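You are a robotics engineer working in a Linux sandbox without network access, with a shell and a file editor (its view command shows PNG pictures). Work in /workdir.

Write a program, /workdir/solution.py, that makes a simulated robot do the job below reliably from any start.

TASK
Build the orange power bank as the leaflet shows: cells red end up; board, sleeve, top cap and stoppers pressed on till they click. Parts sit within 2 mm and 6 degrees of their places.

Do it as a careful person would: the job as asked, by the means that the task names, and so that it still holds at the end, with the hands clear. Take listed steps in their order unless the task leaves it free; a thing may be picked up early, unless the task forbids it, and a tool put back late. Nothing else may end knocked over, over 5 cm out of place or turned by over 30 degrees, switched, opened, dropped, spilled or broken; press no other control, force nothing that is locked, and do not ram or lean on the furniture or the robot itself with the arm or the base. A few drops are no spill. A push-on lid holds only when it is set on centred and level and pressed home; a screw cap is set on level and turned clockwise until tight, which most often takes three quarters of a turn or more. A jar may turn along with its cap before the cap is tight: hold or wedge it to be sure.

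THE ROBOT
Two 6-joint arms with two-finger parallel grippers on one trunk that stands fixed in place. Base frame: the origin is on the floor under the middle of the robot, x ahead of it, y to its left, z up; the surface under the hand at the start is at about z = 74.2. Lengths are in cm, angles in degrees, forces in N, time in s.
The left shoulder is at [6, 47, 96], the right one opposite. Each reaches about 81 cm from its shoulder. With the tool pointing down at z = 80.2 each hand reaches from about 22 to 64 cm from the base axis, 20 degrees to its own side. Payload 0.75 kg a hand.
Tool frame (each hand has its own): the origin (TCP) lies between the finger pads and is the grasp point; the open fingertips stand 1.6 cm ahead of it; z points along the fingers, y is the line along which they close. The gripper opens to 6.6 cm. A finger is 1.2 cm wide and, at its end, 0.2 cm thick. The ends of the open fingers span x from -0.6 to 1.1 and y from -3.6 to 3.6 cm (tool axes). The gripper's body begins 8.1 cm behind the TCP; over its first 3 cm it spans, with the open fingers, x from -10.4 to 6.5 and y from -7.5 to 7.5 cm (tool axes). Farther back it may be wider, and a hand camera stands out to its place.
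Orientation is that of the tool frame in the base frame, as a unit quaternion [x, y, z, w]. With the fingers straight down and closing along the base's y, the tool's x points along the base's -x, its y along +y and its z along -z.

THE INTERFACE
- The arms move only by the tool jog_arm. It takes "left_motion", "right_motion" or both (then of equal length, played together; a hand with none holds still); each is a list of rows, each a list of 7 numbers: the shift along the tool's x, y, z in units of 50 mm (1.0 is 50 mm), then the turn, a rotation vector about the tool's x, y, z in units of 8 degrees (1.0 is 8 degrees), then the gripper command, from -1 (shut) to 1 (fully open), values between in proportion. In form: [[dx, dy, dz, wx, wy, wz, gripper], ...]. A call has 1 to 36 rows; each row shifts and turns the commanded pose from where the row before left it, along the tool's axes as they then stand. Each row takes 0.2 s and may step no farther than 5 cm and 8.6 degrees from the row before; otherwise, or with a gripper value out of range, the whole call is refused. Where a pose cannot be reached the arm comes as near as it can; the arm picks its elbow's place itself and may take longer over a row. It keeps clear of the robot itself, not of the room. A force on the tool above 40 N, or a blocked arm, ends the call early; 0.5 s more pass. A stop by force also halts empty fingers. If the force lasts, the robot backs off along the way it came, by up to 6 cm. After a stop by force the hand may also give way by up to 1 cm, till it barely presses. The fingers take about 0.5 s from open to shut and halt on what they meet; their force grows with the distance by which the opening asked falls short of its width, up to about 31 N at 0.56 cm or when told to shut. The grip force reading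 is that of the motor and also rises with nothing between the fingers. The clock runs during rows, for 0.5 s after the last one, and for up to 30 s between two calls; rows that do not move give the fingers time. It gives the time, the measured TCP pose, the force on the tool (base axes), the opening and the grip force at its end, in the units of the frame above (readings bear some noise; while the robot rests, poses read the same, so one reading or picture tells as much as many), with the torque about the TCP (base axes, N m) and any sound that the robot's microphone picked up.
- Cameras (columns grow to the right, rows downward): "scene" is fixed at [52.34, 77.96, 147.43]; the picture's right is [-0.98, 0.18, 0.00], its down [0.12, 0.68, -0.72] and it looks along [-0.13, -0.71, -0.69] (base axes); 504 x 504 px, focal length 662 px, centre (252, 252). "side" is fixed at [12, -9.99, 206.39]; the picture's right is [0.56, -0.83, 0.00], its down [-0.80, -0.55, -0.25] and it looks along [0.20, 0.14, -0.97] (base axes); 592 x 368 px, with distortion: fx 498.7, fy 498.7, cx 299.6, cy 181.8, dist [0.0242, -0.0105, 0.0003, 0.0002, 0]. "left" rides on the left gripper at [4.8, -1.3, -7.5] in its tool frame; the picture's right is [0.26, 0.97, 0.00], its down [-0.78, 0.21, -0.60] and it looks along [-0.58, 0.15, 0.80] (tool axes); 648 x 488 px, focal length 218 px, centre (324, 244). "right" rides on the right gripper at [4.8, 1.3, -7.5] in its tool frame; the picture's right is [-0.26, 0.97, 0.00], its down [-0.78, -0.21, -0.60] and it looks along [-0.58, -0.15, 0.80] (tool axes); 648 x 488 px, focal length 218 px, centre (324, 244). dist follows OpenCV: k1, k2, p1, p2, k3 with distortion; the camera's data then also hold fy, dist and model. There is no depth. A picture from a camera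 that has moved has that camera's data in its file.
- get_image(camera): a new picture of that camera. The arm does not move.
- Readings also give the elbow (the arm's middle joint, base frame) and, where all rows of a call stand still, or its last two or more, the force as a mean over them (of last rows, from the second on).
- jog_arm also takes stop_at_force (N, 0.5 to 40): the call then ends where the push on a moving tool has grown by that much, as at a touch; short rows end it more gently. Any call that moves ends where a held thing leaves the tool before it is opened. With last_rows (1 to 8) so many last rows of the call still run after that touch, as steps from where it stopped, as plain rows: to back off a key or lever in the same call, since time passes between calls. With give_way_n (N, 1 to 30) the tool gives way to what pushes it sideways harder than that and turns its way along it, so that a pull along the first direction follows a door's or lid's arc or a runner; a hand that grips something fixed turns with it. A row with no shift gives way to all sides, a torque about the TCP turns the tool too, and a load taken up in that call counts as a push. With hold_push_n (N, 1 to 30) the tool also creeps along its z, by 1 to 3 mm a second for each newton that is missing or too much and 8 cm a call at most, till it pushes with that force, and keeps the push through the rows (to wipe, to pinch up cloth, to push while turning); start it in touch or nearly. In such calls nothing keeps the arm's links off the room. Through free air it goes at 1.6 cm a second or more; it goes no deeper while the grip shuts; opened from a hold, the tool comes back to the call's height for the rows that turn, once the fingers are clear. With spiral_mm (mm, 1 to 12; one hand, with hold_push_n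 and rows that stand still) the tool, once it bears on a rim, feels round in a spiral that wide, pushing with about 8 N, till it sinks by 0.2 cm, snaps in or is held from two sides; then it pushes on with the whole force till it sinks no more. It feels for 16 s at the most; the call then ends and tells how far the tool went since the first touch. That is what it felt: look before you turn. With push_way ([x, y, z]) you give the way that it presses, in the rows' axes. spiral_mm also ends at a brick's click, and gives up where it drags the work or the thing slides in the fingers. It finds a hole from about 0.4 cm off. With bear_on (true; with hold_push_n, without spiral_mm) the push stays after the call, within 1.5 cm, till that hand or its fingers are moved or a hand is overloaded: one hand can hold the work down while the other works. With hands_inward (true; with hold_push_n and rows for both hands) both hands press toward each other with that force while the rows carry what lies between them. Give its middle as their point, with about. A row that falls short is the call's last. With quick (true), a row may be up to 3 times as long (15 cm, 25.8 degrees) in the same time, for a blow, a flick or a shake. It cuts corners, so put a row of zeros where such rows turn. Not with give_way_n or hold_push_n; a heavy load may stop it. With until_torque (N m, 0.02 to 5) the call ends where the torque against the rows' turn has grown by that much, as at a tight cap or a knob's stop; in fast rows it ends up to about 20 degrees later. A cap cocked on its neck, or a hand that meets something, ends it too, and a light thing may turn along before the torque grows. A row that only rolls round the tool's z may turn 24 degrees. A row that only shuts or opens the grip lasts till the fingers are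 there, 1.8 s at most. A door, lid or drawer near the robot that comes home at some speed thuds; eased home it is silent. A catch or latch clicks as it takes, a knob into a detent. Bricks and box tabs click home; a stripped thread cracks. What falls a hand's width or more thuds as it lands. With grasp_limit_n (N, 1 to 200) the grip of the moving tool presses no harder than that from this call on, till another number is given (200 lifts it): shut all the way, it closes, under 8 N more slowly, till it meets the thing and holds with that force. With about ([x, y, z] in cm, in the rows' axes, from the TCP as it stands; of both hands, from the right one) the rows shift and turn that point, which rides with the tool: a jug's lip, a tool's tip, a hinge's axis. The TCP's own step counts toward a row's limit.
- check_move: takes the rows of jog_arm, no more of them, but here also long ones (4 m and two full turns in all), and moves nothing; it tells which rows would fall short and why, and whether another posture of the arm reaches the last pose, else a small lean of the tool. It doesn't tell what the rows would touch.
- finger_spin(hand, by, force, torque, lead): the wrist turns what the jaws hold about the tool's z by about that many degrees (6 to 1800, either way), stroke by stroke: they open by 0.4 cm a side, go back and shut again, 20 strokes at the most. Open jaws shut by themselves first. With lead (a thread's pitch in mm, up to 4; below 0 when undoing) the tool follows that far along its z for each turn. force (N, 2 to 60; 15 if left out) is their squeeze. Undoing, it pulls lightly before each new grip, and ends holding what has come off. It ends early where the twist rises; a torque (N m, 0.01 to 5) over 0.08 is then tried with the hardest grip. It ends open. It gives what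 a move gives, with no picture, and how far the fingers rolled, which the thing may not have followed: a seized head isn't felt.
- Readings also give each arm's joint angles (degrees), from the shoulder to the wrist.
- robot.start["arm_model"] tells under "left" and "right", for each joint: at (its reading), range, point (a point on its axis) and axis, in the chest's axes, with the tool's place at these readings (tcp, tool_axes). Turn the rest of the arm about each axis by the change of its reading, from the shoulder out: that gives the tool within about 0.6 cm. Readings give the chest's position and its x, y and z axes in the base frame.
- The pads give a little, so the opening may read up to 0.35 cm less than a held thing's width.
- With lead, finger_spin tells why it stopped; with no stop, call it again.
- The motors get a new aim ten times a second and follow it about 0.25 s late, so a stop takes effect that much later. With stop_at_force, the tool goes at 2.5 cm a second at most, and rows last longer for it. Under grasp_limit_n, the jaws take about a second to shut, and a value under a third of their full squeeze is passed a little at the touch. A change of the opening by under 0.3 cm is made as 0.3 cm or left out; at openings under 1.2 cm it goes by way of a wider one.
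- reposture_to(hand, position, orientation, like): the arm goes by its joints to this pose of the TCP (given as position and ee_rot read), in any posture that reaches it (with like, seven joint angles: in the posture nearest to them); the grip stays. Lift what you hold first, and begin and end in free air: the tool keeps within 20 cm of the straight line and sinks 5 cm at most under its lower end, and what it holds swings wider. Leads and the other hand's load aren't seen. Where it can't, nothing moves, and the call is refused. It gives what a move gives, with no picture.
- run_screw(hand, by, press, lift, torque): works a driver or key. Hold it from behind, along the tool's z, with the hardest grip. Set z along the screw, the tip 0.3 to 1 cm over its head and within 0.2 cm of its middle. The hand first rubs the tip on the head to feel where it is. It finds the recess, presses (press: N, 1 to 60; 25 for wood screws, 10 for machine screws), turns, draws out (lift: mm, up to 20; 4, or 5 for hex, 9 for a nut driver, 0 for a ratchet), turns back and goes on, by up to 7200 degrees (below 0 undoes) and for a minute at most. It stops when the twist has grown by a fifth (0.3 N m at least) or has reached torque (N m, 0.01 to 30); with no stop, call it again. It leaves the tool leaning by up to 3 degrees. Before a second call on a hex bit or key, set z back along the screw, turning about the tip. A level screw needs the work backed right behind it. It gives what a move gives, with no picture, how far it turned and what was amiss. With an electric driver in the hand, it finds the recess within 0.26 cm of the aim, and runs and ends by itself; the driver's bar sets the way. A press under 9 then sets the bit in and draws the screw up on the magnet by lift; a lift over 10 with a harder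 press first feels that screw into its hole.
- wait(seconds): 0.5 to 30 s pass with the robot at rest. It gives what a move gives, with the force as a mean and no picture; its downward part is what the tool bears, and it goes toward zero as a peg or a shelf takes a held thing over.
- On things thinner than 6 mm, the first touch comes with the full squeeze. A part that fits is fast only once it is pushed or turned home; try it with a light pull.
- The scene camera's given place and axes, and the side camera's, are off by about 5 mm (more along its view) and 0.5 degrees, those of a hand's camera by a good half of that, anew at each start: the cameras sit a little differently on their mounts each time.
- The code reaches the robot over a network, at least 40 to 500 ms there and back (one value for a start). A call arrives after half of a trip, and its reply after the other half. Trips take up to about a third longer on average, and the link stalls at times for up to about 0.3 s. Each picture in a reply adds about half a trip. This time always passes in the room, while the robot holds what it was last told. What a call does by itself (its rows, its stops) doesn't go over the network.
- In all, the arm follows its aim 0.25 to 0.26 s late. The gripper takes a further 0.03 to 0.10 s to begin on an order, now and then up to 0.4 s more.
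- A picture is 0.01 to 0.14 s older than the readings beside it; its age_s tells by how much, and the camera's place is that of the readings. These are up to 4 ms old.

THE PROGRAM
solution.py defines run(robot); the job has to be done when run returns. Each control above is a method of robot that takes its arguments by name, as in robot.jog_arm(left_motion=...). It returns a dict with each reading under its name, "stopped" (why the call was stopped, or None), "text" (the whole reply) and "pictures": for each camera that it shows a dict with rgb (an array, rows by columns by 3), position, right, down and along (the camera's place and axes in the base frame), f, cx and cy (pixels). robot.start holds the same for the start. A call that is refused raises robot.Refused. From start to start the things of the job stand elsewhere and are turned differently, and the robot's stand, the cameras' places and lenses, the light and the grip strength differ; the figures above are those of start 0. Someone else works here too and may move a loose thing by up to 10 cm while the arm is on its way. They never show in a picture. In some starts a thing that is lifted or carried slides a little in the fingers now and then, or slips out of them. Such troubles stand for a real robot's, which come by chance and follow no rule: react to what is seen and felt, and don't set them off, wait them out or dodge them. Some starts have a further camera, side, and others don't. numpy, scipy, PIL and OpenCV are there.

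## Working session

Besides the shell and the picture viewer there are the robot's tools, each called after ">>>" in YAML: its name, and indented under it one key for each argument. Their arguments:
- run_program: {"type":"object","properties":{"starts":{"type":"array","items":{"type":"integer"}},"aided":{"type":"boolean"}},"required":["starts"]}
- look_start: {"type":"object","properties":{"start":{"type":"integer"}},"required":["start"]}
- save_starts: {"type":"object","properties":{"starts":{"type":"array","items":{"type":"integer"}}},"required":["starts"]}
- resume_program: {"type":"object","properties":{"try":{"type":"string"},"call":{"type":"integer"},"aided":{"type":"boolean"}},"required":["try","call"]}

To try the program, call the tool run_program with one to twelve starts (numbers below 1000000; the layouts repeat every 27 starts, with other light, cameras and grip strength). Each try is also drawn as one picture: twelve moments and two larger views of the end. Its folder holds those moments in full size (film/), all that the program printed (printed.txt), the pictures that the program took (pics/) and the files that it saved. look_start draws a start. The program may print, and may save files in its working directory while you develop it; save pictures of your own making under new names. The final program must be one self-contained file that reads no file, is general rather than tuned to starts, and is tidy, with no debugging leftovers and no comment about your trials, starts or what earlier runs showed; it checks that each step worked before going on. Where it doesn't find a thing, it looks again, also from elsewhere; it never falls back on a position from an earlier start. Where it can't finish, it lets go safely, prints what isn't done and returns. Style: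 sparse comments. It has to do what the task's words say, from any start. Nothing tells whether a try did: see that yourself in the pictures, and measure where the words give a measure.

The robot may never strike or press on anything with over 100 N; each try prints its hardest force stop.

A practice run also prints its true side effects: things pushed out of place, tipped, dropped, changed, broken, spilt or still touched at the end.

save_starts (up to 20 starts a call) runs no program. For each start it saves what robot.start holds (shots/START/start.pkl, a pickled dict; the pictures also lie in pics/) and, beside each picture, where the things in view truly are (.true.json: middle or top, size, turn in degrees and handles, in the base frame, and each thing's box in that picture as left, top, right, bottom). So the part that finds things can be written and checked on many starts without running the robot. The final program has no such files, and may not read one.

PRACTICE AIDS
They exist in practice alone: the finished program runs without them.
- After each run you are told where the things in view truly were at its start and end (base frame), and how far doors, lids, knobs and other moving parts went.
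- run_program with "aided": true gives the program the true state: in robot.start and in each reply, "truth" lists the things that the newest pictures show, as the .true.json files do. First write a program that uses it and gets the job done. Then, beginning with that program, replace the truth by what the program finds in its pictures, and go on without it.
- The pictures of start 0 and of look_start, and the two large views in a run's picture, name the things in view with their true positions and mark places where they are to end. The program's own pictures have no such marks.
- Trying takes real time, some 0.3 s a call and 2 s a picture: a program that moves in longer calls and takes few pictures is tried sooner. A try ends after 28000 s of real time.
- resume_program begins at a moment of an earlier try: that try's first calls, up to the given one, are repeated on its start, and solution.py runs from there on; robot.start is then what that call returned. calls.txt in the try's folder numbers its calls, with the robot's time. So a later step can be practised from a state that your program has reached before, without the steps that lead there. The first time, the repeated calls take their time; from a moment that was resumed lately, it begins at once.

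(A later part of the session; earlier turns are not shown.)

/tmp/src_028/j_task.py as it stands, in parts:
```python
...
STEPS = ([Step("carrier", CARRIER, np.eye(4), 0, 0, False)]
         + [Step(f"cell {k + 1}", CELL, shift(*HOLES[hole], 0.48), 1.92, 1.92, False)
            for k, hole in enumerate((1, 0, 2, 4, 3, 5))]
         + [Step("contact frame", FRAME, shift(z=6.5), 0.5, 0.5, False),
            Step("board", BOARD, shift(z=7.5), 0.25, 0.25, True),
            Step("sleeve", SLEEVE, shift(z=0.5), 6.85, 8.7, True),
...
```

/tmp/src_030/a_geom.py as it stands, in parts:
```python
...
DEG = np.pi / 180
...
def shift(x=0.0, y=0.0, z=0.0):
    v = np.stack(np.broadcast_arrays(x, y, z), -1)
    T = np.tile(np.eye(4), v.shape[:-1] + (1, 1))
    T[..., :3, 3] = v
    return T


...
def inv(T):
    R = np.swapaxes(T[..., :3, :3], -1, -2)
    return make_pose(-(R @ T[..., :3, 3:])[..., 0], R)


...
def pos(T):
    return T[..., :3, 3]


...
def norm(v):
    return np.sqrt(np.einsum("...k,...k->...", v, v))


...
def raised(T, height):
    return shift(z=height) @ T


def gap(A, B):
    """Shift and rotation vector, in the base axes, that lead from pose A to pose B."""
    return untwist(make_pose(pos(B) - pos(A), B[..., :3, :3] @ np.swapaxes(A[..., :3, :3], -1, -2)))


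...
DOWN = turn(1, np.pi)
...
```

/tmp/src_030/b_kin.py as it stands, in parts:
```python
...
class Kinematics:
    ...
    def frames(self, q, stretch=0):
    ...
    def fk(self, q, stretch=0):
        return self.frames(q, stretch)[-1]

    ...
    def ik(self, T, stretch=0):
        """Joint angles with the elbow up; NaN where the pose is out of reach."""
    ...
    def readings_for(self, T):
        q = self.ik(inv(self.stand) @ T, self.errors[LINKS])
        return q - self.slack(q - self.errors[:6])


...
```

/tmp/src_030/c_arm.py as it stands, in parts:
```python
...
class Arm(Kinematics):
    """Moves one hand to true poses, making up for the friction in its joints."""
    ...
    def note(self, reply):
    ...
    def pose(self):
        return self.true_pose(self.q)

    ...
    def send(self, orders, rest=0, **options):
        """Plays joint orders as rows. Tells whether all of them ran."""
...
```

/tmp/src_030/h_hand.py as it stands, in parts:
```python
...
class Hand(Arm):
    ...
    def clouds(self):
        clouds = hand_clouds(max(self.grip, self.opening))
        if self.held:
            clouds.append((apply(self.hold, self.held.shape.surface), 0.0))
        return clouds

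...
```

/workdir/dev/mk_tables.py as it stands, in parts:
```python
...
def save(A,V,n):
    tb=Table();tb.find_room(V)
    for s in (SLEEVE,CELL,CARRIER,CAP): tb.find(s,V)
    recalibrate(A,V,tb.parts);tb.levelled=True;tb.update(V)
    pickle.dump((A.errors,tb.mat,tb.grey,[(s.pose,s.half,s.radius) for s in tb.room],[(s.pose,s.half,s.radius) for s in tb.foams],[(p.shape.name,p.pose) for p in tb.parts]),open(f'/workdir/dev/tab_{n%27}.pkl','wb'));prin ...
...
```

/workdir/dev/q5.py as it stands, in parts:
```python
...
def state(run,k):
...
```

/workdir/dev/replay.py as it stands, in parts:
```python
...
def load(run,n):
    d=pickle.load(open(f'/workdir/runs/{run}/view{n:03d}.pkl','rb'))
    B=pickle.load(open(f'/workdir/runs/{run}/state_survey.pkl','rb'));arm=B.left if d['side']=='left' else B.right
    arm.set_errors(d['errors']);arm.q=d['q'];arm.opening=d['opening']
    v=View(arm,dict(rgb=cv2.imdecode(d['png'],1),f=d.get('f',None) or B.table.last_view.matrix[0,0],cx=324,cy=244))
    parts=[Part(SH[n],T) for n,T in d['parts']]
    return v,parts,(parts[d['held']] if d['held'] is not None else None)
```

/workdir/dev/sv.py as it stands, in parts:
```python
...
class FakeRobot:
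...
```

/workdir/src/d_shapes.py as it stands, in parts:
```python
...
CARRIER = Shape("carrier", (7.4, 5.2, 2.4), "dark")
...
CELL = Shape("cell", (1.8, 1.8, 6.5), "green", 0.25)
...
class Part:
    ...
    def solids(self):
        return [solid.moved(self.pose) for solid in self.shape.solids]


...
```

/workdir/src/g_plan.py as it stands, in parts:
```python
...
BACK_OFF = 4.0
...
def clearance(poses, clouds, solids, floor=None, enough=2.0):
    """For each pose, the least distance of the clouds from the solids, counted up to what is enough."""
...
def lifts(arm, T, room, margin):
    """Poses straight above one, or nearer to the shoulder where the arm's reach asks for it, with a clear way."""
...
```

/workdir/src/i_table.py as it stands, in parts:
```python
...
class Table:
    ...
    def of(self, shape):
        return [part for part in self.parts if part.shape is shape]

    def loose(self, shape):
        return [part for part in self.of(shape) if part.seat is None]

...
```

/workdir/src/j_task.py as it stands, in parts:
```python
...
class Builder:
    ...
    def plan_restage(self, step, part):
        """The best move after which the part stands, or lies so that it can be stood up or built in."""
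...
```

View /workdir/runs/031_start137/film.png

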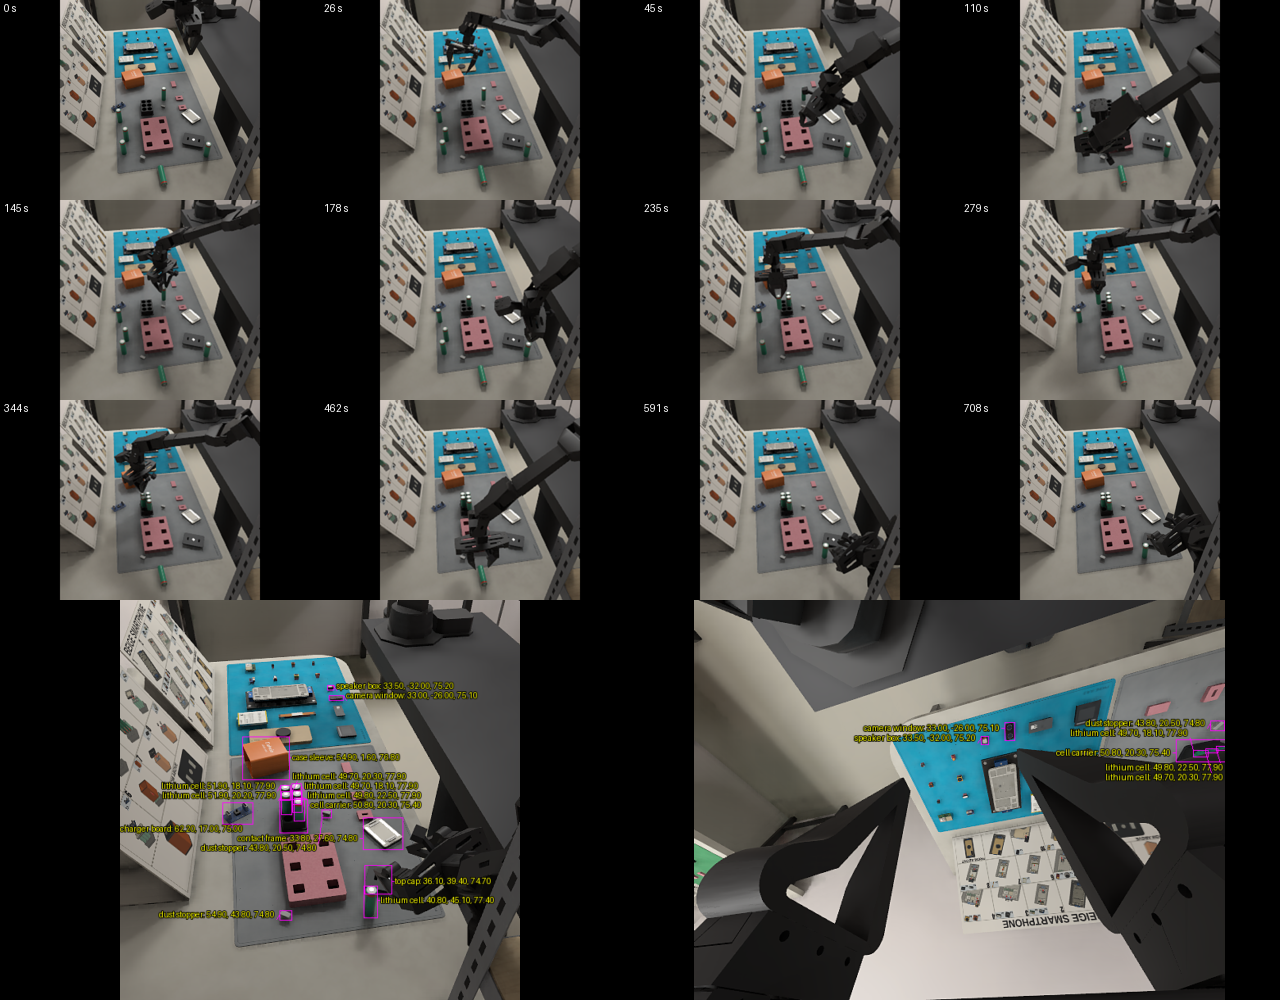

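```bash
cd /workdir && cat src/b_kin.py && cat > dev/q10.py <<'EOF'
from q5 import *
from j_task import *
import j_task
H,tb=state('031_start137',68)
print(pos(H.pose),H.pose[:3,2],H.q/DEG)
print([(pos(s.pose).round(1),(2*s.half).round(1)) for s in tb.room])
for c in H.clouds():
    print([round(clearance(H.pose[None],[c],[s],enough=9.)[0],1) for s in tb.solids()])
EOF
cd dev && python q10.py
```

```text
from a_geom import *  #DEV


# ---------------------------------------------------------------- kinematics

JOINTS = [0, 1, 3, 4, 5, 6]
STAND, LINKS, PLACE = slice(18, 21), slice(21, 23), [0, 18, 19, 20, 23, 24]


class Kinematics:
    """One arm: its nominal model, and the errors between its readings and its true place."""

    def __init__(self, start, side):
        model = start["arm_model"][side]
        points = np.array(model["point"])[JOINTS]
        axes = np.array(model["axis"])[JOINTS]
        at = np.array(model["at"])[JOINTS] * DEG
        self.limits = np.array(model["range"])[JOINTS] * DEG
        self.sense = np.sign(axes[0, 2])
        self.shoulder = points[1] + np.round(start["chest position"], 1)
        upper = points[2] - points[1]
        self.crank = np.arctan2(np.cross(axes[1], [0, 0, 1]) @ upper, upper[2]) - at[1]
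        self.links = norm(np.array([upper, points[4] - points[2]]))
        self.hand = norm(model["tcp"] - points[4])
        self.trim = np.eye(4)
        tool = Rotation.from_matrix(np.array(model["tool_axes"]).T).as_matrix()
        self.trim[:3, :3] = self.fk(at)[:3, :3].T @ tool
        s = self.sense
        axes = [[-0.2560 * s, -0.7757, -0.5768], [0.9667, -0.2054 * s, -0.1527 * s], [0, -0.5968, 0.8024]]
        self.nominal_mount = make_pose([4.825, 1.285 * s, -7.428], Rotation.from_matrix(axes).as_matrix())
        self.set_errors(np.zeros(len(ERROR_SPREAD)))

    def frames(self, q, stretch=0):
        q, links = np.asarray(q, float), self.links + stretch
        base = shift(*self.shoulder) @ turn(2, self.sense * q[..., 0])
        upper = base @ turn(1, q[..., 1] + self.crank)
        elbow = upper @ shift(z=links[0]) @ turn(1, q[..., 2] - self.crank)
        fore = elbow @ shift(z=links[1]) @ turn(2, self.sense * q[..., 3])
        wrist = fore @ turn(1, q[..., 4])
        tool = wrist @ turn(2, self.sense * q[..., 5]) @ shift(z=self.hand) @ self.trim
        return base, upper, elbow, fore, wrist, tool

    def fk(self, q, stretch=0):
        return self.frames(q, stretch)[-1]

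    def jacobian(self, q):
        frames = self.frames(q)
        axes = np.stack([F[..., :3, k] * (self.sense if k == 2 else 1)
                         for F, k in zip(frames, (2, 1, 1, 2, 1, 2))], -2)
        levers = np.stack([pos(frames[-1]) - pos(F) for F in frames], -2)
        return np.swapaxes(np.concatenate([np.cross(axes, levers), axes], -1), -1, -2)

    def ik(self, T, stretch=0):
        """Joint angles with the elbow up; NaN where the pose is out of reach."""
        T = T @ inv(self.trim)
        upper, fore = self.links + stretch
        d = pos(T) - self.hand * T[..., :3, 2] - self.shoulder
        azimuth = np.arctan2(d[..., 1], d[..., 0])
        c = (norm(d) ** 2 - upper ** 2 - fore ** 2) / (2 * upper * fore)
        bend = np.where(np.abs(c) <= 1, np.arccos(np.clip(c, -1, 1)), np.nan)
        lean = (np.arctan2(norm(d[..., :2]), d[..., 2])
                - np.arctan2(fore * np.sin(bend), upper + fore * np.cos(bend)))
        M = np.swapaxes(turn(2, azimuth) @ turn(1, lean + bend), -1, -2) @ T
        return np.stack([self.sense * azimuth, lean - self.crank, bend + self.crank,
                         self.sense * np.arctan2(M[..., 1, 2], M[..., 0, 2]),
                         np.arccos(np.clip(M[..., 2, 2], -1, 1)),
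                         self.sense * np.arctan2(M[..., 2, 1], -M[..., 2, 0])], -1)

    def gravity(self, q):
        """Rough torques (N m) of the arm's own weight on its joints."""
        _, upper, elbow, _, wrist, tool = self.frames(q)
        J = self.jacobian(q)
        masses = ((2, 8.0, (pos(upper) + pos(elbow)) / 2), (3, 7.0, (pos(elbow) + pos(wrist)) / 2),
                  (6, 8.0, pos(tool @ shift(-1.2, 0, -12))))
        torque = np.zeros(np.shape(q))
        for joints, weight, centre in masses:
            lever = (centre - pos(tool))[..., None]
            rise = J[..., 2, :] + J[..., 3, :] * lever[..., 1, :] - J[..., 4, :] * lever[..., 0, :]
            torque[..., :joints] -= weight * rise[..., :joints] / 100
        return torque

    def set_errors(self, errors):
        self.errors = errors
        self.mount = shift(*errors[12:15]) @ self.nominal_mount @ twist(np.r_[0, 0, 0, errors[15:18]])
        self.stand = shift(*self.shoulder) @ twist(np.r_[errors[23:], errors[STAND], 0]) @ shift(*-self.shoulder)

    def slack(self, q):
        return self.errors[:6] + self.errors[6:12] * self.gravity(q)

    def true_pose(self, q):
        return self.stand @ self.fk(q + self.slack(q), self.errors[LINKS])

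    def readings_for(self, T):
        q = self.ik(inv(self.stand) @ T, self.errors[LINKS])
        return q - self.slack(q - self.errors[:6])


ERROR_SPREAD = np.concatenate([
    np.array([0.7, 0.7, 0.7, 2.5, 2.5, 2.5]) * DEG,      # joint offsets
    np.array([0.001, 0.04, 0.06, 0.2, 0.3, 0.001]) * DEG,  # joint give per N m
    [0.2, 0.2, 0.2], np.array([0.3, 0.3, 0.3]) * DEG,      # the camera on its mount
    [0.4, 0.7 * DEG, 0.7 * DEG],                           # height and tilt of the shoulder
    [0.15, 0.15],                                          # lengths of the links
    [0.4, 0.4]])                                           # place of the shoulder
[38.11 47.92 80.95] [ 0.37 -0.67 -0.65] [-29.69  22.3  135.2   68.89  52.49  30.5 ]
[(array([ 0.,  0., 74.]), array([ 30., 140.,  28.])), (array([ 0. ,  0. , 70.5]), array([ 37., 140.,  21.])), (array([ 6., 47., 87.]), array([19., 19., 34.])), (array([  6., -47.,  87.]), array([19., 19., 34.])), (array([76.2, 21.9, 86.7]), array([ 4., 54., 28.])), (array([ 69.9, -28.2,  86.7]), array([ 4., 45., 28.])), (array([ 44.8,  90.2, 119.2]), array([200.,  40.,  90.]))]
[np.float64(9.0), np.float64(9.0), np.float64(9.0), np.float64(9.0), np.float64(9.0), np.float64(9.0), np.float64(9.0), np.float64(9.0), np.float64(9.0), np.float64(9.0), np.float64(9.0), np.float64(5.6), np.float64(6.1), np.float64(9.0), np.float64(9.0), np.float64(9.0), np.float64(9.0), np.float64(9.0), np.float64(9.0), np.float64(9.0), np.float64(9.0), np.float64(9.0), np.float64(9.0), np.float64(9.0), np.float64(9.0), np.float64(9.0), np.float64(2.5), np.float64(7.8), np.float64(9.0), np.float64(9.0), np.float64(9.0), np.float64(9.0), np.float64(9.0), np.float64(9.0), np.float64(9.0), np.float64(9.0), np.float64(9.0), np.float64(9.0), np.float64(9.0)]
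[np.float64(9.0), np.float64(9.0), np.float64(9.0), np.float64(9.0), np.float64(9.0), np.float64(9.0), np.float64(9.0), np.float64(9.0), np.float64(9.0), np.float64(9.0), np.float64(9.0), np.float64(9.0), np.float64(9.0), np.float64(9.0), np.float64(9.0), np.float64(9.0), np.float64(9.0), np.float64(9.0), np.float64(9.0), np.float64(9.0), np.float64(9.0), np.float64(9.0), np.float64(9.0), np.float64(9.0), np.float64(9.0), np.float64(9.0), np.float64(9.0), np.float64(9.0), np.float64(9.0), np.float64(9.0), np.float64(9.0), np.float64(7.9), np.float64(4.4), np.float64(9.0), np.float64(9.0), np.float64(9.0), np.float64(9.0), np.float64(0.5), np.float64(9.0)]
```

```bash
cd /workdir && cat > dev/q10.py <<'EOF'
from q5 import *
for k in range(66,82):
    H,tb=state('031_start137',k)
    F=H.frames(H.q);print(k,(H.q/DEG).round(0),'elbow',pos(F[2]).round(1),'wrist',pos(F[4]).round(1),'tcp',pos(F[5]).round(1))
print(H.hand,H.links,tb.mat)
EOF
cd dev && python q10.py; grep -n "leant" -B3 -A1 ../runs/031_start137/log.txt | cut -c1-120 | head -50; grep -l "leant" ../runs/*/log.txt
```

```text
66 [ -20.   26.  127.   59.   49. -144.] elbow [ 23.5  53.2 120.3] wrist [36.3 57.8 93.5] tcp [39.6 45.4 78.2]
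67 [-24.  24. 135.  75.  49.  30.] elbow [ 22.1  54.1 121. ] wrist [32.1 58.5 93.1] tcp [39.  45.8 79.3]
68 [-30.  22. 135.  69.  52.  31.] elbow [ 20.7  55.4 121.5] wrist [30.6 61.1 93.8] tcp [37.4 47.9 80.4]
69 [-30.  18. 136.  66.  54.  36.] elbow [ 18.8  54.4 122.8] wrist [30.5 61.1 96. ] tcp [37.3 48.  82.6]
70 [-30.  18. 136.  66.  54.  36.] elbow [ 18.8  54.4 122.8] wrist [30.5 61.1 96. ] tcp [37.3 48.  82.6]
71 [-30.  18. 136.  66.  54.  36.] elbow [ 18.8  54.4 122.8] wrist [30.5 61.1 96. ] tcp [37.3 48.  82.6]
72 [-30.  18. 136.  66.  54.  36.] elbow [ 18.8  54.4 122.8] wrist [30.5 61.1 96. ] tcp [37.3 48.  82.6]
73 [-30.  12. 135.  63.  56.  42.] elbow [ 16.6  53.2 124. ] wrist [30.4 61.2 98.6] tcp [37.3 48.2 85.2]
74 [-30.  12. 135.  63.  56.  42.] elbow [ 16.6  53.2 124. ] wrist [30.4 61.2 98.6] tcp [37.3 48.2 85.2]
75 [-30.  12. 135.  63.  56.  42.] elbow [ 16.6  53.2 124. ] wrist [30.4 61.2 98.6] tcp [37.3 48.2 85.2]
76 [-30.  12. 135.  63.  56.  42.] elbow [ 16.6  53.2 124. ] wrist [30.4 61.2 98.6] tcp [37.3 48.2 85.2]
77 [-30.   8. 135.  60.  59.  47.] elbow [ 14.7  52.1 124.9] wrist [ 30.4  61.3 101. ] tcp [37.5 48.3 87.6]
78 [-30.   8. 135.  60.  59.  47.] elbow [ 14.7  52.1 124.9] wrist [ 30.4  61.3 101. ] tcp [37.5 48.3 87.6]
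79 [-30.   8. 135.  60.  59.  47.] elbow [ 14.7  52.1 124.9] wrist [ 30.4  61.3 101. ] tcp [37.5 48.3 87.6]
80 [-30.   8. 135.  60.  59.  47.] elbow [ 14.7  52.1 124.9] wrist [ 30.4  61.3 101. ] tcp [37.5 48.3 87.6]
81 [-30.   4. 134.  58.  61.  52.] elbow [ 12.8  51.  125.5] wrist [ 30.4  61.3 103.5] tcp [37.6 48.3 90.1]
19.972636280671612 [30.58 30.  ] [44.75 22.25]
220-  held cell #66 [-0.02  0.    0.02] [-0.5 -0.1  0.1] 0.84 63
221-  put (array([40.25, 44.75, 74.2 ]), array([0., 0., 1.]))
222-  held cell #67 [-0.    0.02  0.03] [ 0.1 -0.  -0. ] 0.62 63
223:   TEXT the left forearm leant on something, up to 6 N
224-  see cell #68 [-0.   -0.04  0.03] [0.3 0.2 0. ] 0.67 106
225-== cell 6 4.6 [40.47 44.71 74.23] lean 6 1.8 0.0
226-!!  cell 6 there is no clear way
227-   at call 256
228:   TEXT the left forearm leant on something, up to 9 N
229-     there? sleeve [58.29  1.6  76.81] 0.00 0
--
252-== cell 6 4.7 [40.48 44.66 74.22] lean 0 1.8 0.0
253-!!  cell 6 there is no clear way
254-   at call 262
255:   TEXT the left forearm leant on something, up to 7 N
256-     there? sleeve [58.29  1.6  76.81] 0.00 0
--
274-== cell 6 4.9 [40.38 44.83 74.71] lean 6 1.8 0.0
275-!!  cell 6 there is no clear way
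276-   at call 268
277:   TEXT the left forearm leant on something, up to 12 N
278:   TEXT the left forearm leant on something, up to 5 N
279-     there? sleeve [58.29  1.6  76.81] 0.00 0
../runs/027_start2/log.txt
../runs/031_start137/log.txt
```

```bash
cd /workdir && ls runs/031_start137/film | head -20; ls shots/2/pics shots/29/pics 2>/dev/null; cat dev/harness.py
```

```text
00_0s.png
01_26s.png
02_45s.png
03_110s.png
04_145s.png
05_178s.png
06_235s.png
07_279s.png
08_344s.png
09_462s.png
10_591s.png
11_708s.png
shots/2/pics:
000_left.json
000_left.png
000_left.true.json
000_right.json
000_right.png
000_right.true.json
000_scene.json
000_scene.png
000_scene.true.json
000_side.json
000_side.png
000_side.true.json
import os; os.environ['OPENBLAS_NUM_THREADS']='1'
import sys; sys.path[:0]=['/workdir/src','/workdir/dev','/workdir']
import pickle,time,numpy as np,cv2
cv2.setNumThreads(1)
np.set_printoptions(precision=2,suppress=True,linewidth=170)
class Proxy:
    def __init__(s,robot,n=0): s.r=robot;s.n=n;s.start=robot.start;s.Refused=robot.Refused;s.truth=[];s.last=robot.start
    def __getattr__(s,name):
        if name.startswith('__') or name=='r': raise AttributeError(name)
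        f=getattr(s.r,name)
        def g(**kw):
            s.n+=1;out=f(**kw);s.last=out if 't' in out else s.last
            if s.n>1900: raise SystemExit('too many calls')
            return out
        return g
    def __getstate__(s): return {'n':s.n}
```

```bash
cd /workdir && python - <<'EOF'
from PIL import Image
import json
a=Image.open('shots/2/pics/000_side.png').convert('RGB');b=Image.open('runs/031_start137/film/11_708s.png').convert('RGB')
print(a.size,b.size,json.load(open('shots/2/pics/000_side.json')))
W=Image.new('RGB',(a.width*3//2+b.width,max(a.height*3//2,b.height)));W.paste(a.resize((a.width*3//2,a.height*3//2)),(0,0));W.paste(b,(a.width*3//2,0));W.save('v/s2.png')
EOF
```

```text
(592, 368) (640, 400) {'position': [63.49, 26.68, 171.9], 'right': [-0.2853, 0.9584, 0.0], 'down': [0.931, 0.2772, -0.2373], 'along': [-0.2275, -0.0677, -0.9714], 'f': 406.5, 'cx': 299.6, 'cy': 181.8, 'fy': 406.6, 'dist': [0.0242, -0.0105, 0.0003, 0.0002, 0], 'model': 'radial', 'age_s': 0.06}
```

View /workdir/v/s2.png

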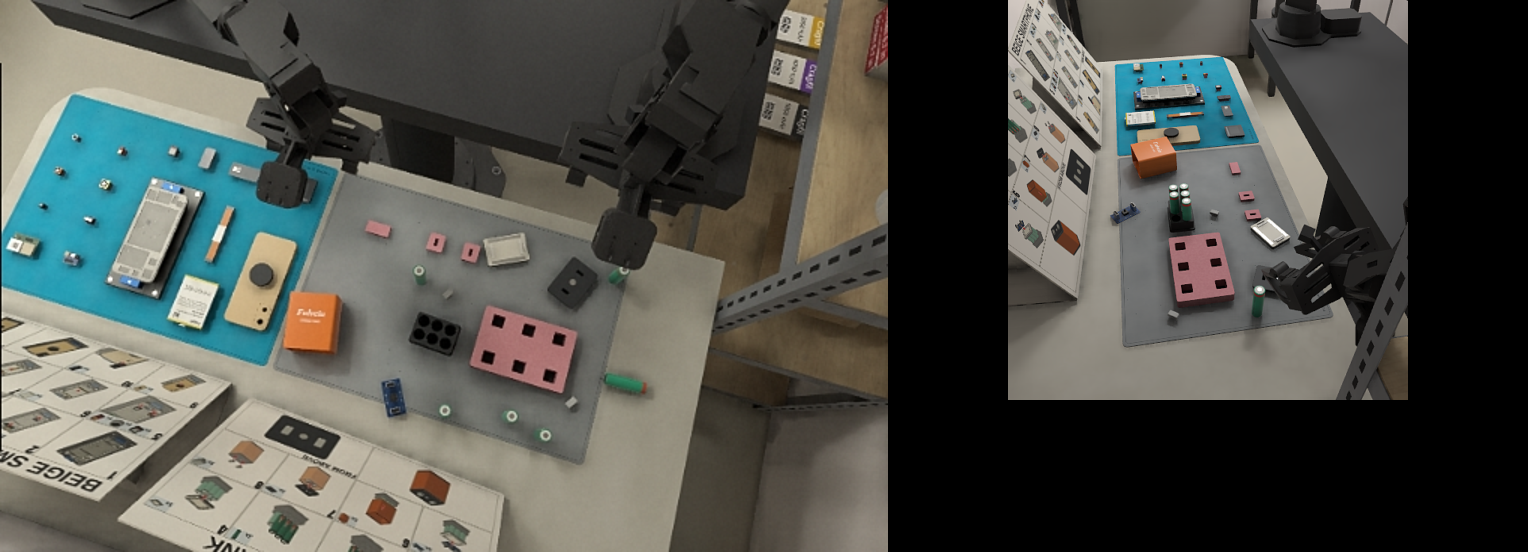

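```bash
cd /workdir && sed -n 117,122p runs/031_start137/log.txt | cut -c1-140; sed -n 123,128p runs/031_start141/log.txt | cut -c1-140; cat > dev/q10.py <<'EOF'
from q5 import *
from j_task import *
import j_task
def builder_at(run,k,nbuilt):
    H,tb=state(run,k);B=Builder(FakeRobot(start));B.table=tb;B.left=H;B.right.table=tb;B.hand=H
    car=tb.of(CARRIER)[0];tb.stack=car.pose
    for st in STEPS[:nbuilt]:
        p=min(tb.loose(st.shape),key=lambda p:norm(pos(p.pose)-pos(tb.stack@st.seat)));p.seat=inv(tb.stack)@p.pose
    return B
if __name__=='__main__':
  for run,k in (('031_start137',49),('031_start141',47)):
    B=builder_at(run,k,6);tb=B.table;H=B.left
    part=tb.loose(CELL)[0];print(pos(part.pose))
    hand,plan=B.plan_restage(STEPS[6],part)
    G=part.pose@plan.grasp.pose@shift(z=-BACK_OFF);print(pos(G),G[:3,2],H.readings_for(G)/DEG,plan.cost)
    H.grip=plan.grasp.opening
    for c in H.clouds(): print([round(float(clearance(G[None],[c],[s],enough=9.)[0]),1) for s in tb.room])
    print([h for h,_ in lifts(H,G,lambda poses: clearance(poses,H.clouds(),tb.solids()).min(),.5)])
EOF
cd dev && python q10.py
```

```text
  pushed 0.14 [-5.8  4.6 -0.6] False
  stack stack #48 [ 0.07 -0.05  0.02] [ 0.  -0.  -0.2] 0.67 362
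  placed cell #48 [-0.02  0.05  0.  ] [ 0.6 -0.4  0.1] 0.75 71
#### done 6 call 185 t 348.0
== restage cell left 17.0 [49.36 47.29 75.1 ] -> [40.25 44.75 74.2 ] [0. 0. 1.] lean 18 skew 0
!!  cell 6 there is no clear way
  pushed 0.30 [ 3.5 -3.6  0.4] False
  stack stack #50 [-0.02 -0.01  0.  ] [ 0.  -0.   0.1] 0.63 381
  placed cell #50 [-0.06 -0.09  0.  ] [-0.7  0.6 -0.4] 0.68 68
#### done 6 call 197 t 449.9
== restage cell left 19.3 [60.8  43.33 75.1 ] -> [58.55 39.05 74.2 ] [0. 0. 1.] lean 18 skew 0
!!  cell 6 there is no clear way
[49.36 47.29 75.1 ]
[49.33 55.19 79.81] [-0.01 -0.31 -0.95] [-18.09  34.76  93.41  17.28  58.38  63.27] 16.974401422812473
[9.0, 9.0, 9.0, 9.0, 9.0, 9.0, 9.0]
[9.0, 9.0, 9.0, 9.0, 9.0, 9.0, 0.5]
[0, 2, 4, 7, 10, 14, 19]
[60.8  43.33 75.1 ]
[61.23 51.22 79.81] [-0.05 -0.31 -0.95] [-10.4   56.55  51.18  17.85  76.97  72.28] 19.260873712088568
[9.0, 9.0, 9.0, 9.0, 7.8, 9.0, 9.0]
[9.0, 9.0, 9.0, 9.0, 4.4, 9.0, 0.1]
[9.0, 9.0, 9.0, 9.0, 7.1, 9.0, 9.0]
[0, 2, 4, 7, 10, 14, 19]
```

```bash
cd /workdir && for r in 135 139 143; do echo "-- $r"; grep -nE -A5 "== (restage )?stopper" runs/031_start$r/log.txt | grep -vE "there\?|hint|at call|^--" | sed -E 's/ bias.*//' | cut -c1-130; done | head -120
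```

```text
-- 135
398:== stopper 1 3.9 [56.51 15.87 74.24] lean 6 1.0 0.0
399-  see stopper #142 [0.   0.02 0.  ] [-0.  -0.  -0.2] 0.86 52
400-  grip [ 0.37 -0.18  0.25] [ 0.19 -0.29 -0.14] 2.59 0.1
401- [ 0.17  0.07  0.57 -0.02  0.05  0.05]]
402-!!  stopper 1 the fingers missed the stopper
427:== stopper 1 3.9 [56.53 15.94 74.26] lean 6 1.8 0.0
428-  see stopper #151 [-0.03 -0.02 -0.  ] [-0.1  0.   0.6] 0.91 56
429-  grip [-0.1  -0.02  0.02] [ 0.13 -0.01  0.19] 1.63 33.3
430- [ 0.1   0.08  0.23 -0.02 -0.27  0.08]]
431-  held stopper #152 [-0.   -0.09  0.04] [-4.   0.3  0.4] 0.77 32
432-  held stopper #153 [ 0.    0.02 -0.04] [ 1.2 -0.2 -0.2] 0.87 34
444:== stopper 2 4.8 [42.16 -4.12 74.22] lean 12 1.0 0.0
445-  see stopper #156 [ 0.01 -0.   -0.  ] [-0.  -0.1 -0.7] 0.89 56
446-  grip [ 0.06 -0.28  0.07] [ 0.18  0.06 -0.16] 0.84 33.4
447- [ 0.04  0.03  0.58  0.06 -0.18  0.02]]
448-  held stopper #157 [ 0.02  0.01 -0.01] [ 0.2 -0.1 -0.2] 0.78 27
449-  held stopper #158 [-0.04 -0.    0.02] [-0.1  3.7  0.1] 0.79 27
-- 139
257:== stopper 1 3.5 [44.46  2.   74.23] lean 6 1.8 0.0
258-  see stopper #103 [-0.01 -0.01  0.  ] [-0.1 -0.1  1.1] 0.88 56
259-  grip [ 0.1  -0.17  0.51] [-0.11  0.66  0.13] 3.39 0.1
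260- [ 0.02  0.8  -0.69 -0.    0.06  0.28]]
261-!!  stopper 1 the fingers missed the stopper
323:== stopper 1 4.0 [44.52  1.94 74.28] lean 0 1.0 0.0
324-  see stopper #116 [-0.01  0.02 -0.  ] [ 0.  -0.1  1. ] 0.79 46
325-  grip [-0.03  0.02  0.67] [ 0.61  0.17 -0.09] 2.59 0.0
326- [ 0.01  0.8  -0.8  -0.16  0.26  0.05]]
327-!!  stopper 1 the fingers missed the stopper
358:== stopper 1 18.2 [44.44  1.98 74.24] lean 6 1.0 0.0
359-  see stopper #125 [0.03 0.07 0.01] [ 0.  -0.   0.2] 0.87 36
360-  grip [-0.22  0.28  0.48] [-0.1  -0.11  0.21] 2.59 0.0
361- [-0.01  0.8  -0.8  -0.13  0.56 -0.09]]
362-!!  stopper 1 the fingers missed the stopper
393:== restage stopper right 16.2 [44.49  1.93 74.27] -> [38.3   8.45 74.2 ] [0. 0. 1.] lean 18 skew 0
394-  see stopper #134 [0.03 0.01 0.01] [ 0.1 -0.  -0.6] 0.72 43
395-  grip [0.12 0.08 0.01] [-0.15  0.13 -0.  ] 0.84 31.1
396- [-0.13  0.42  0.16 -0.04 -0.04  0.23]]
397-  held stopper #135 [ 0.05  0.08 -0.01] [-3.2  1.7 -0.3] 0.70 19
398-  put (array([38.3 ,  8.45, 74.2 ]), array([0., 0., 1.]))
401:== stopper 1 2.3 [38.06  8.39 74.21] lean 0 1.8 0.0
402-  see stopper #138 [ 0.05 -0.03 -0.  ] [-0.1 -0.   0.7] 0.82 48
403-  grip [0.03 0.04 0.37] [ 0.09  0.56 -0.12] 1.6 31.1
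404- [ 0.01  0.8  -0.8  -0.2   0.67 -0.11]]
405-  held stopper #139 [ 0.02 -0.03 -0.08] [-0.8 -0.5  0. ] 0.80 33
406-  held stopper #140 [-0.01  0.02 -0.  ] [ 2.1  0.5 -0.3] 0.81 33
518:== stopper 1 2.3 [41.22 14.44 74.2 ] lean 0 1.8 0.0
519-  see stopper #168 [ 0.02 -0.    0.  ] [-0.1 -0.1  0. ] 0.85 48
520-  grip [ 0.01 -0.01  0.44] [-0.28  0.61  0.15] 1.6 31.1
521- [-0.08  0.8  -0.8  -0.09  0.68 -0.01]]
522-  held stopper #169 [ 0.03 -0.03 -0.07] [-0.1 -0.1 -0. ] 0.90 33
523-   TEXT stopped in row 20 (left hand): the held thing left the tool; the commanded pose is now the measured one
555:== restage stopper right 44.7 [35.48 -5.97 74.76] -> [41.14  0.37 74.7 ] [-1.  0.  0.] lean 12 skew 0
556-  see stopper #179 [-0.09  0.12 -0.  ] [ 0.3 -0.1 -0.5] 0.75 54
557-  grip [ 0.   -0.1   0.08] [ 0.12 -0.01  0.05] 1.03 30.5
558- [ 0.23  0.8  -0.21  0.05 -0.1   0.34]]
559-  held stopper #180 [-0.23  0.05  0.13] [ -7.  -30.5  -0.4] 0.81 14
560-  put False
-- 143
266:== stopper 1 4.6 [29.78 24.16 74.16] lean 6 1.0 0.0
267-  see stopper #112 [ 0.02 -0.01 -0.  ] [-0.1  0.  -0.3] 0.88 52
268-  grip [ 0.01 -0.06 -0.08] [ 0.26  0.34 -0.38] 0.84 33.2
269- [ 0.28 -0.36  0.09  0.38  0.57  0.14]]
270-  held stopper #113 [ 0.04 -0.01  0.05] [0.  3.4 0.1] 0.84 18
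271-  held stopper #114 [-0.01 -0.01 -0.01] [-1.2  1.3  0. ] 0.86 18
291:== stopper 2 11.7 [58.62  5.43 74.16] lean 36 1.0 0.0
292-  see stopper #118 [-0.01  0.01  0.  ] [ 0.1  0.1 -0.7] 0.88 53
293-  grip [ 0.35 -0.27  0.46] [ 0.01 -0.24 -0.36] 2.61 0.1
294- [-0.02 -0.61  0.52  0.37  0.47  0.  ]]
295-!!  stopper 2 the fingers missed the stopper
318:== restage stopper left 15.8 [58.69  5.43 74.06] -> [44.45 12.8  74.2 ] [0. 0. 1.] lean 39 skew -10
319-  see stopper #127 [0.03 0.04 0.  ] [-0.1 -0.1  0.4] 0.92 51
320-  grip [-0.   -0.04  0.03] [-0.23  0.3   0.01] 1.62 32.6
321- [ 0.04 -0.78  0.8   0.23  0.19  0.12]]
322-  held stopper #128 [ 0.13 -0.09 -0.55] [-0.5 14.2 -0.3] 0.73 34
323-  put (array([30.37,  6.64, 74.7 ]), array([-1.,  0.,  0.]))
326:== stopper 2 14.8 [30.48  6.75 74.7 ] lean 42 1.8 2.0
327-  see stopper #131 [ 0.62  0.12 -0.01] [-0.1 -0.   2.4] 0.87 56
328-  see stopper #132 [ 0.46  0.19 -0.04] [-0.  -0.   2.2] 0.72 56
329-  grip [ 0.05 -0.07  0.01] [ 0.19  0.01 -0.09] 1.62 33.5
330- [ 0.09 -0.55  0.8   0.48  0.11  0.11]]
331-  held stopper #133 [-0.12 -0.04  0.17] [-0.5  2.   0.1] 0.95 27
359:== stopper 2 2.5 [41.7  39.65 74.2 ] lean 0 1.0 0.0
360-  see stopper #146 [-0.02  0.02  0.  ] [ 0.  -0.1 -0.5] 0.86 52
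361-  grip [ 0.08 -0.02 -0.  ] [-0.04  0.27 -0.25] 0.84 33.0
362- [ 0.01 -0.01  0.21  0.07  0.31  0.06]]
363-  held stopper #147 [ 0.38 -0.23 -0.53] [-11.  -18.6   0.1] 0.80 17
364-  held stopper #148 [-0.13 -0.07  0.34] [ 0.5 -0.1 -0.3] 0.74 14
414:== restage stopper left 28.2 [36.53 29.21 74.06] -> [41.45 39.8  74.2 ] [0. 0. 1.] lean 36 skew -30
415-  see stopper #160 [0.12 0.03 0.  ] [ 0.1  0.1 -3.2] 0.70 30
416-  grip [-0.01 -0.01  0.04] [ 0.15  0.32 -0.35] 0.0 24.1
417- [-0.12 -0.15  0.01 -0.18  0.44  0.05]]
418-!!  stopper 2 the fingers missed the stopper
451:== restage stopper left 54.7 [35.53 27.45 74.69] -> [30.37  6.64 74.7 ] [-1.  0.  0.] lean 30 skew -30
452-  see stopper #169 [ 0.03  0.08 -0.  ] [-0.  -0.  -3.4] 0.47 27
453-  grip [ 0.11 -0.01  0.03] [-0.02  0.45  0.02] 0.0 25.7
454- [-0.09 -0.18  0.28 -0.48  0.34  0.12]]
455-!!  stopper 2 the fingers missed the stopper
488:== restage stopper left 26.4 [36.71 25.04 74.19] -> [30.95  6.8  74.2 ] [0. 0. 1.] lean 18 skew -30
489-  see stopper #178 [-0.09  0.41 -0.  ] [-0.1 -0.   1.2] 0.48 47
490-  grip [ 0.03 -0.04  0.  ] [0.27 0.22 0.01] 0.0 24.9
491- [-0.16  0.02 -0.12 -0.32  0.32  0.09]]
492-!!  stopper 2 the fingers missed the stopper
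```

```bash
cd /workdir && tail -25 src/a_geom.py; grep -nE -A1 "grip \[" runs/031_start139/log.txt | grep -v "^--" | paste - - | sed -E 's/ +/ /g' | cut -c1-190
```

```text
    """Shift and rotation vector, in the base axes, that lead from pose A to pose B."""
    return untwist(make_pose(pos(B) - pos(A), B[..., :3, :3] @ np.swapaxes(A[..., :3, :3], -1, -2)))


def blend(A, B, t):
    d = np.multiply.outer(t, gap(A, B))
    return make_pose(pos(A) + d[..., :3], twist(d)[..., :3, :3] @ A[:3, :3])


def grid(*axes):
    return np.stack(np.meshgrid(*axes, indexing="ij"), -1).reshape(-1, len(axes))


def span(half, step):
    return np.arange(-round(half / step), round(half / step) + 1) * step


DOWN = turn(1, np.pi)
def note(*a):  #DBG
    with open("log.txt", "a") as f: print(*a, file=f)  #DBG
def trace(arm, reply):  #DBG
    odd = [l for l in reply["text"].splitlines() if not l.startswith(("left_", "right_", "t:", "chest"))]  #DBG
    odd = [l for l in odd if l.strip() not in ("done", "") and "force on the tool changed" not in l and "joints allow" not in l and "stops so far" not in l]  #DBG
    if odd: note("   TEXT", " | ".join(odd)[:300])  #DBG
    arm.grip_force = reply[arm.side + "_gripper_force"]  #DBG
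62: grip [ 0.04 -0.04 0.08] [-0.43 0.19 0.5 ] 4.58 30.7 bias [[-0.04 0.34 0.51 -0.37 -0.11 0.19]	63- [-0.1 0.12 0.27 -0.16 -0.13 0.22]]
71: grip [-0. 0. -0.02] [ 0.25 0.15 -0.28] 1.69 31.1 bias [[ 0.15 0.06 0.45 0.14 -0.34 0.04]	72- [ 0.16 -0.07 0.46 0.29 -0.27 0.08]]
86: grip [-0.02 -0.18 0.03] [0.02 0.37 0.11] 1.69 30.7 bias [[ 0.02 0.1 0.13 0.13 -0.24 0.1 ]	87- [ 0.13 0.09 0.28 0.32 -0.17 0.13]]
101: grip [-0.04 0.01 0.01] [-0.29 0.14 0.4 ] 1.69 31.7 bias [[-0.14 0.12 -0.01 0.14 -0.11 0.03]	102- [-0.04 0.26 0.02 0.33 -0.18 0.1 ]]
116: grip [-0.07 -0.04 -0.02] [-0.26 0.05 0.13] 1.69 30.8 bias [[-0.01 0.27 -0.06 0.11 -0.08 -0.01]	117- [ 0.01 0.19 0.1 0.35 -0.03 -0.01]]
131: grip [0.07 0.03 0.12] [-0.28 0.24 0.04] 1.69 30.8 bias [[ 0.08 0.09 0.01 0.25 0.08 -0.05]	132- [ 0.15 -0. 0.14 0.42 0.05 -0.07]]
159: grip [ 0. -0.1 0.26] [-0.45 0.7 0.41] 1.69 31.3 bias [[ 0.03 0.8 -0.49 0.18 -0.05 -0.02]	160- [ 0.07 0.8 -0.26 0.33 0.01 0.13]]
179: grip [-0.06 0.06 0.16] [-0.2 -0.34 0.15] 4.6 31.0 bias [[ 0.08 0.8 -0.8 0.16 -0.08 0.04]	180- [ 0.09 0.8 -0.8 0.24 -0.07 0.19]]
197: grip [ 0.14 -0.1 0.36] [-0.5 0.42 0.46] 4.53 31.0 bias [[ 0.13 0.8 -0.25 0.09 0.01 0.05]	198- [ 0.09 0.8 -0.36 0.16 -0.06 0.14]]
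215: grip [ 0. -0.05 0.04] [ 0.57 -0.37 0.69] 0.12 31.3 bias [[ 0.09 0.8 -0.45 -0.07 -0.03 0.1 ]	216- [ 0.11 0.8 -0.47 0.02 0.03 0.22]]
223: grip [ 0.06 -0.1 0.3 ] [0.22 0.78 0.25] 5.12 31.0 bias [[ 0.03 0.8 -0.7 -0.26 0.06 0.03]	224- [ 0.08 0.8 -0.65 -0.12 0.02 0.23]]
241: grip [ 0.09 -0.02 0.2 ] [-0.43 0.55 0.53] 5.08 31.3 bias [[-0.08 0.8 -0.44 -0.29 0.07 -0.02]	242- [ 0.06 0.8 -0.51 -0.03 0.06 0.28]]
259: grip [ 0.1 -0.17 0.51] [-0.11 0.66 0.13] 3.39 0.1 bias [[ 0.07 0.8 -0.51 -0.26 0.12 -0.02]	260- [ 0.02 0.8 -0.69 -0. 0.06 0.28]]
325: grip [-0.03 0.02 0.67] [ 0.61 0.17 -0.09] 2.59 0.0 bias [[ 0.05 0.8 -0.8 -0.13 0.31 -0.03]	326- [ 0.01 0.8 -0.8 -0.16 0.26 0.05]]
360: grip [-0.22 0.28 0.48] [-0.1 -0.11 0.21] 2.59 0.0 bias [[-0.06 0.8 -0.8 -0.13 0.51 0.04]	361- [-0.01 0.8 -0.8 -0.13 0.56 -0.09]]
395: grip [0.12 0.08 0.01] [-0.15 0.13 -0. ] 0.84 31.1 bias [[-0.05 0.44 0.23 -0.17 -0.1 0.1 ]	396- [-0.13 0.42 0.16 -0.04 -0.04 0.23]]
403: grip [0.03 0.04 0.37] [ 0.09 0.56 -0.12] 1.6 31.1 bias [[ 0.14 0.8 -0.8 -0.15 0.73 0.17]	404- [ 0.01 0.8 -0.8 -0.2 0.67 -0.11]]
520: grip [ 0.01 -0.01 0.44] [-0.28 0.61 0.15] 1.6 31.1 bias [[ 0.08 0.8 -0.8 0.18 0.62 0.35]	521- [-0.08 0.8 -0.8 -0.09 0.68 -0.01]]
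557: grip [ 0. -0.1 0.08] [ 0.12 -0.01 0.05] 1.03 30.5 bias [[ 0.17 0.59 -0.24 -0.09 -0.03 0.28]	558- [ 0.23 0.8 -0.21 0.05 -0.1 0.34]]
```

```bash
cd /workdir && sed -n 129,162p runs/031_start139/log.txt | cut -c1-170; head -c 600 runs/031_start139/calls.txt; grep -c . runs/031_start139/calls.txt; grep -n "#### done" runs/031_start139/log.txt
```

```text
== cell 5 4.7 [32.2  23.87 74.2 ] lean 6 1.8 0.0
  see cell #65 [ 0.   -0.04  0.02] [-0.1 -0.1 -0. ] 0.77 93
  grip [0.07 0.03 0.12] [-0.28  0.24  0.04] 1.69 30.8 bias [[ 0.08  0.09  0.01  0.25  0.08 -0.05]
 [ 0.15 -0.    0.14  0.42  0.05 -0.07]]
  held cell #66 [-0.01  0.02  0.01] [0.6 0.3 0. ] 0.87 69
  held cell #67 [0.   0.02 0.05] [-0.1 -0.1 -0.1] 0.65 67
  stack stack #67 [0.02 0.02 0.01] [-0.   0.  -0.1] 0.57 450
  above [ 0.04  0.04 -0.02]
  enter [0.03 0.1  0.05] [-4.6  9.1  0.6]
  lower [-0.07 -0.07  1.27] [ 0.5 -2.9  2.5]
  held cell #68 [0.01 0.06 0.08] [ 0.4 -0.2 -0. ] 0.75 48
  seen [0.04 0.18 1.35 0.81 0.02 0.03]
  stack stack #69 [-0.02 -0.02  0.  ] [-0.1  0.  -0.1] 0.55 382
  placed cell #69 [0.06 0.36 0.7 ] [ 0.8 -0.1  0.1] 0.76 73
   push 6 [ 1.3 -2.5  1.8] [-0.15  0.31 -0.42] 1.41 False
   push 12 [-1.7  4.4  1.9] [-0.28  0.63 -1.03] 0.80 False
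  pushed 0.63 [  4.8 -13.4  -3.2] False
  stack stack #70 [-0.01 -0.    0.  ] [-0.   0.   0.3] 0.54 383
  placed cell #70 [-0.    0.28  0.7 ] [ 0.9 -0.2  0.2] 0.79 70
   push 6 [ 1.5 -3.  12.1] [ 0.03  0.03 -0.02] 0.51 False
   push 12 [ 2.5 -7.4 19.4] [ 0.07  0.01 -0.04] 0.49 False
   push 18 [ 2.5 -4.8 25.4] [ 0.08  0.03 -0.05] 0.48 False
   push 21 [-0.1  1.  25.9] [ 0.07  0.07 -0.07] 0.46 False
   push 23 [-1.9  0.2 27.7] [ 0.08  0.1  -0.06] 0.47 False
  pushed 0.22 [  4.9 -10.1  -1. ] False
  stack stack #71 [-0.02  0.03  0.  ] [-0.   0.   0.1] 0.55 381
  placed cell #71 [-0.05 -0.03  0.  ] [-0.8  1.   0.3] 0.67 69
#### done 6 call 258 t 518.2
== cell 6 4.5 [28.17 23.49 74.2 ] lean 0 1.8 0.0
  see cell #72 [-0.01  0.04  0.02] [ 0.1 -0.1  0. ] 0.65 86
  grip [ 0.   -0.1   0.26] [-0.45  0.7   0.41] 1.69 31.3 bias [[ 0.03  0.8  -0.49  0.18 -0.05 -0.02]
 [ 0.07  0.8  -0.26  0.33  0.01  0.13]]
  held cell #73 [ 0.05 -0.01  0.01] [ 0.4 -0.6  0. ] 0.82 63
  held cell #74 [-0.04 -0.08 -0.24] [-0.3  0.5  0. ] 0.59 61
1 3.1 s jog_arm
2 5.2 s jog_arm
3 5.3 s get_image
4 7.3 s jog_arm
5 7.5 s get_image
6 10.0 s jog_arm
7 10.2 s get_image
8 14.4 s jog_arm
9 14.5 s get_image
10 16.7 s jog_arm
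11 16.9 s get_image
12 20.0 s jog_arm
13 20.2 s get_image
14 23.0 s jog_arm
15 23.1 s get_image
16 26.1 s jog_arm
17 26.3 s get_image
18 30.1 s jog_arm
19 30.2 s get_image
20 34.2 s jog_arm
21 34.4 s get_image
22 37.1 s jog_arm
23 37.3 s get_image
24 39.2 s jog_arm
25 39.4 s get_image
26 41.8 s jog_arm
27 41.9 s get_image
28 45.3 s jog_arm
29 45.5 s get_image
30 83.5 s jog_arm
31 86.1 s jog_arm
32 86.3 s get_image
33 89.6 803
57:#### done 0 call 56 t 161.6
68:#### done 1 call 105 t 255.9
83:#### done 2 call 130 t 294.9
98:#### done 3 call 155 t 339.7
113:#### done 4 call 179 t 389.9
128:#### done 5 call 203 t 433.3
156:#### done 6 call 258 t 518.2
176:#### done 7 call 297 t 581.3
194:#### done 8 call 352 t 655.0
212:#### done 9 call 386 t 697.1
238:#### done 10 call 438 t 779.8
256:#### done 11 call 467 t 820.0
```

```bash
cd /workdir && cat > solution.py <<'EOF'
import sys; sys.path.insert(0,'/workdir/dev')
from harness import *
from c_arm import *
def run(robot):
    A=Arm(robot,'left')
    home=shift(42,25,92)@DOWN
    def probe(tag):
        out=[]
        for P in (raised(home,3),home,shift(-2,2,-3)@home,home):
            A.send(A.ik(P)[None],rest=2);out.append(gap(A.aim,A.fk(A.q)))
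        print(tag,np.round(np.r_[out[1][:3],out[1][3:]/DEG],2),np.round(np.r_[out[3][:3],out[3][3:]/DEG],2))
    def sync(P):
        q=A.ik(P)/DEG
        r=robot.reposture_to(hand='left',position=pos(P).tolist(),orientation=Rotation.from_matrix(P[:3,:3]).as_quat().tolist(),like=[float(v) for v in np.insert(q,2,0)])
        t=A.q;A.note(r);A.aim=P
        print('sync',r['t'],r['stopped'],[l for l in r['text'].splitlines() if not l.startswith(('left_','right_','chest'))],np.round(gap(P,A.fk(A.q))[:3],2),(A.q-t)/DEG)
    probe('est');probe('est')
    sync(home);probe('synced')
    sync(home);probe('synced')
    for k in range(3):
        A.send(A.ik(raised(home,4))[None],rest=1)
        ok=A.send(A.ik(raised(home,-np.arange(-3,3,.45))),rest=1,stop_at_force=0.5)
        print('stopped',not ok,pos(A.fk(A.q)))
        probe('after stop')
        if k: sync(home);probe('synced')
    sync(raised(home,-.3));probe('synced')
EOF
```

```text
(no output)
```

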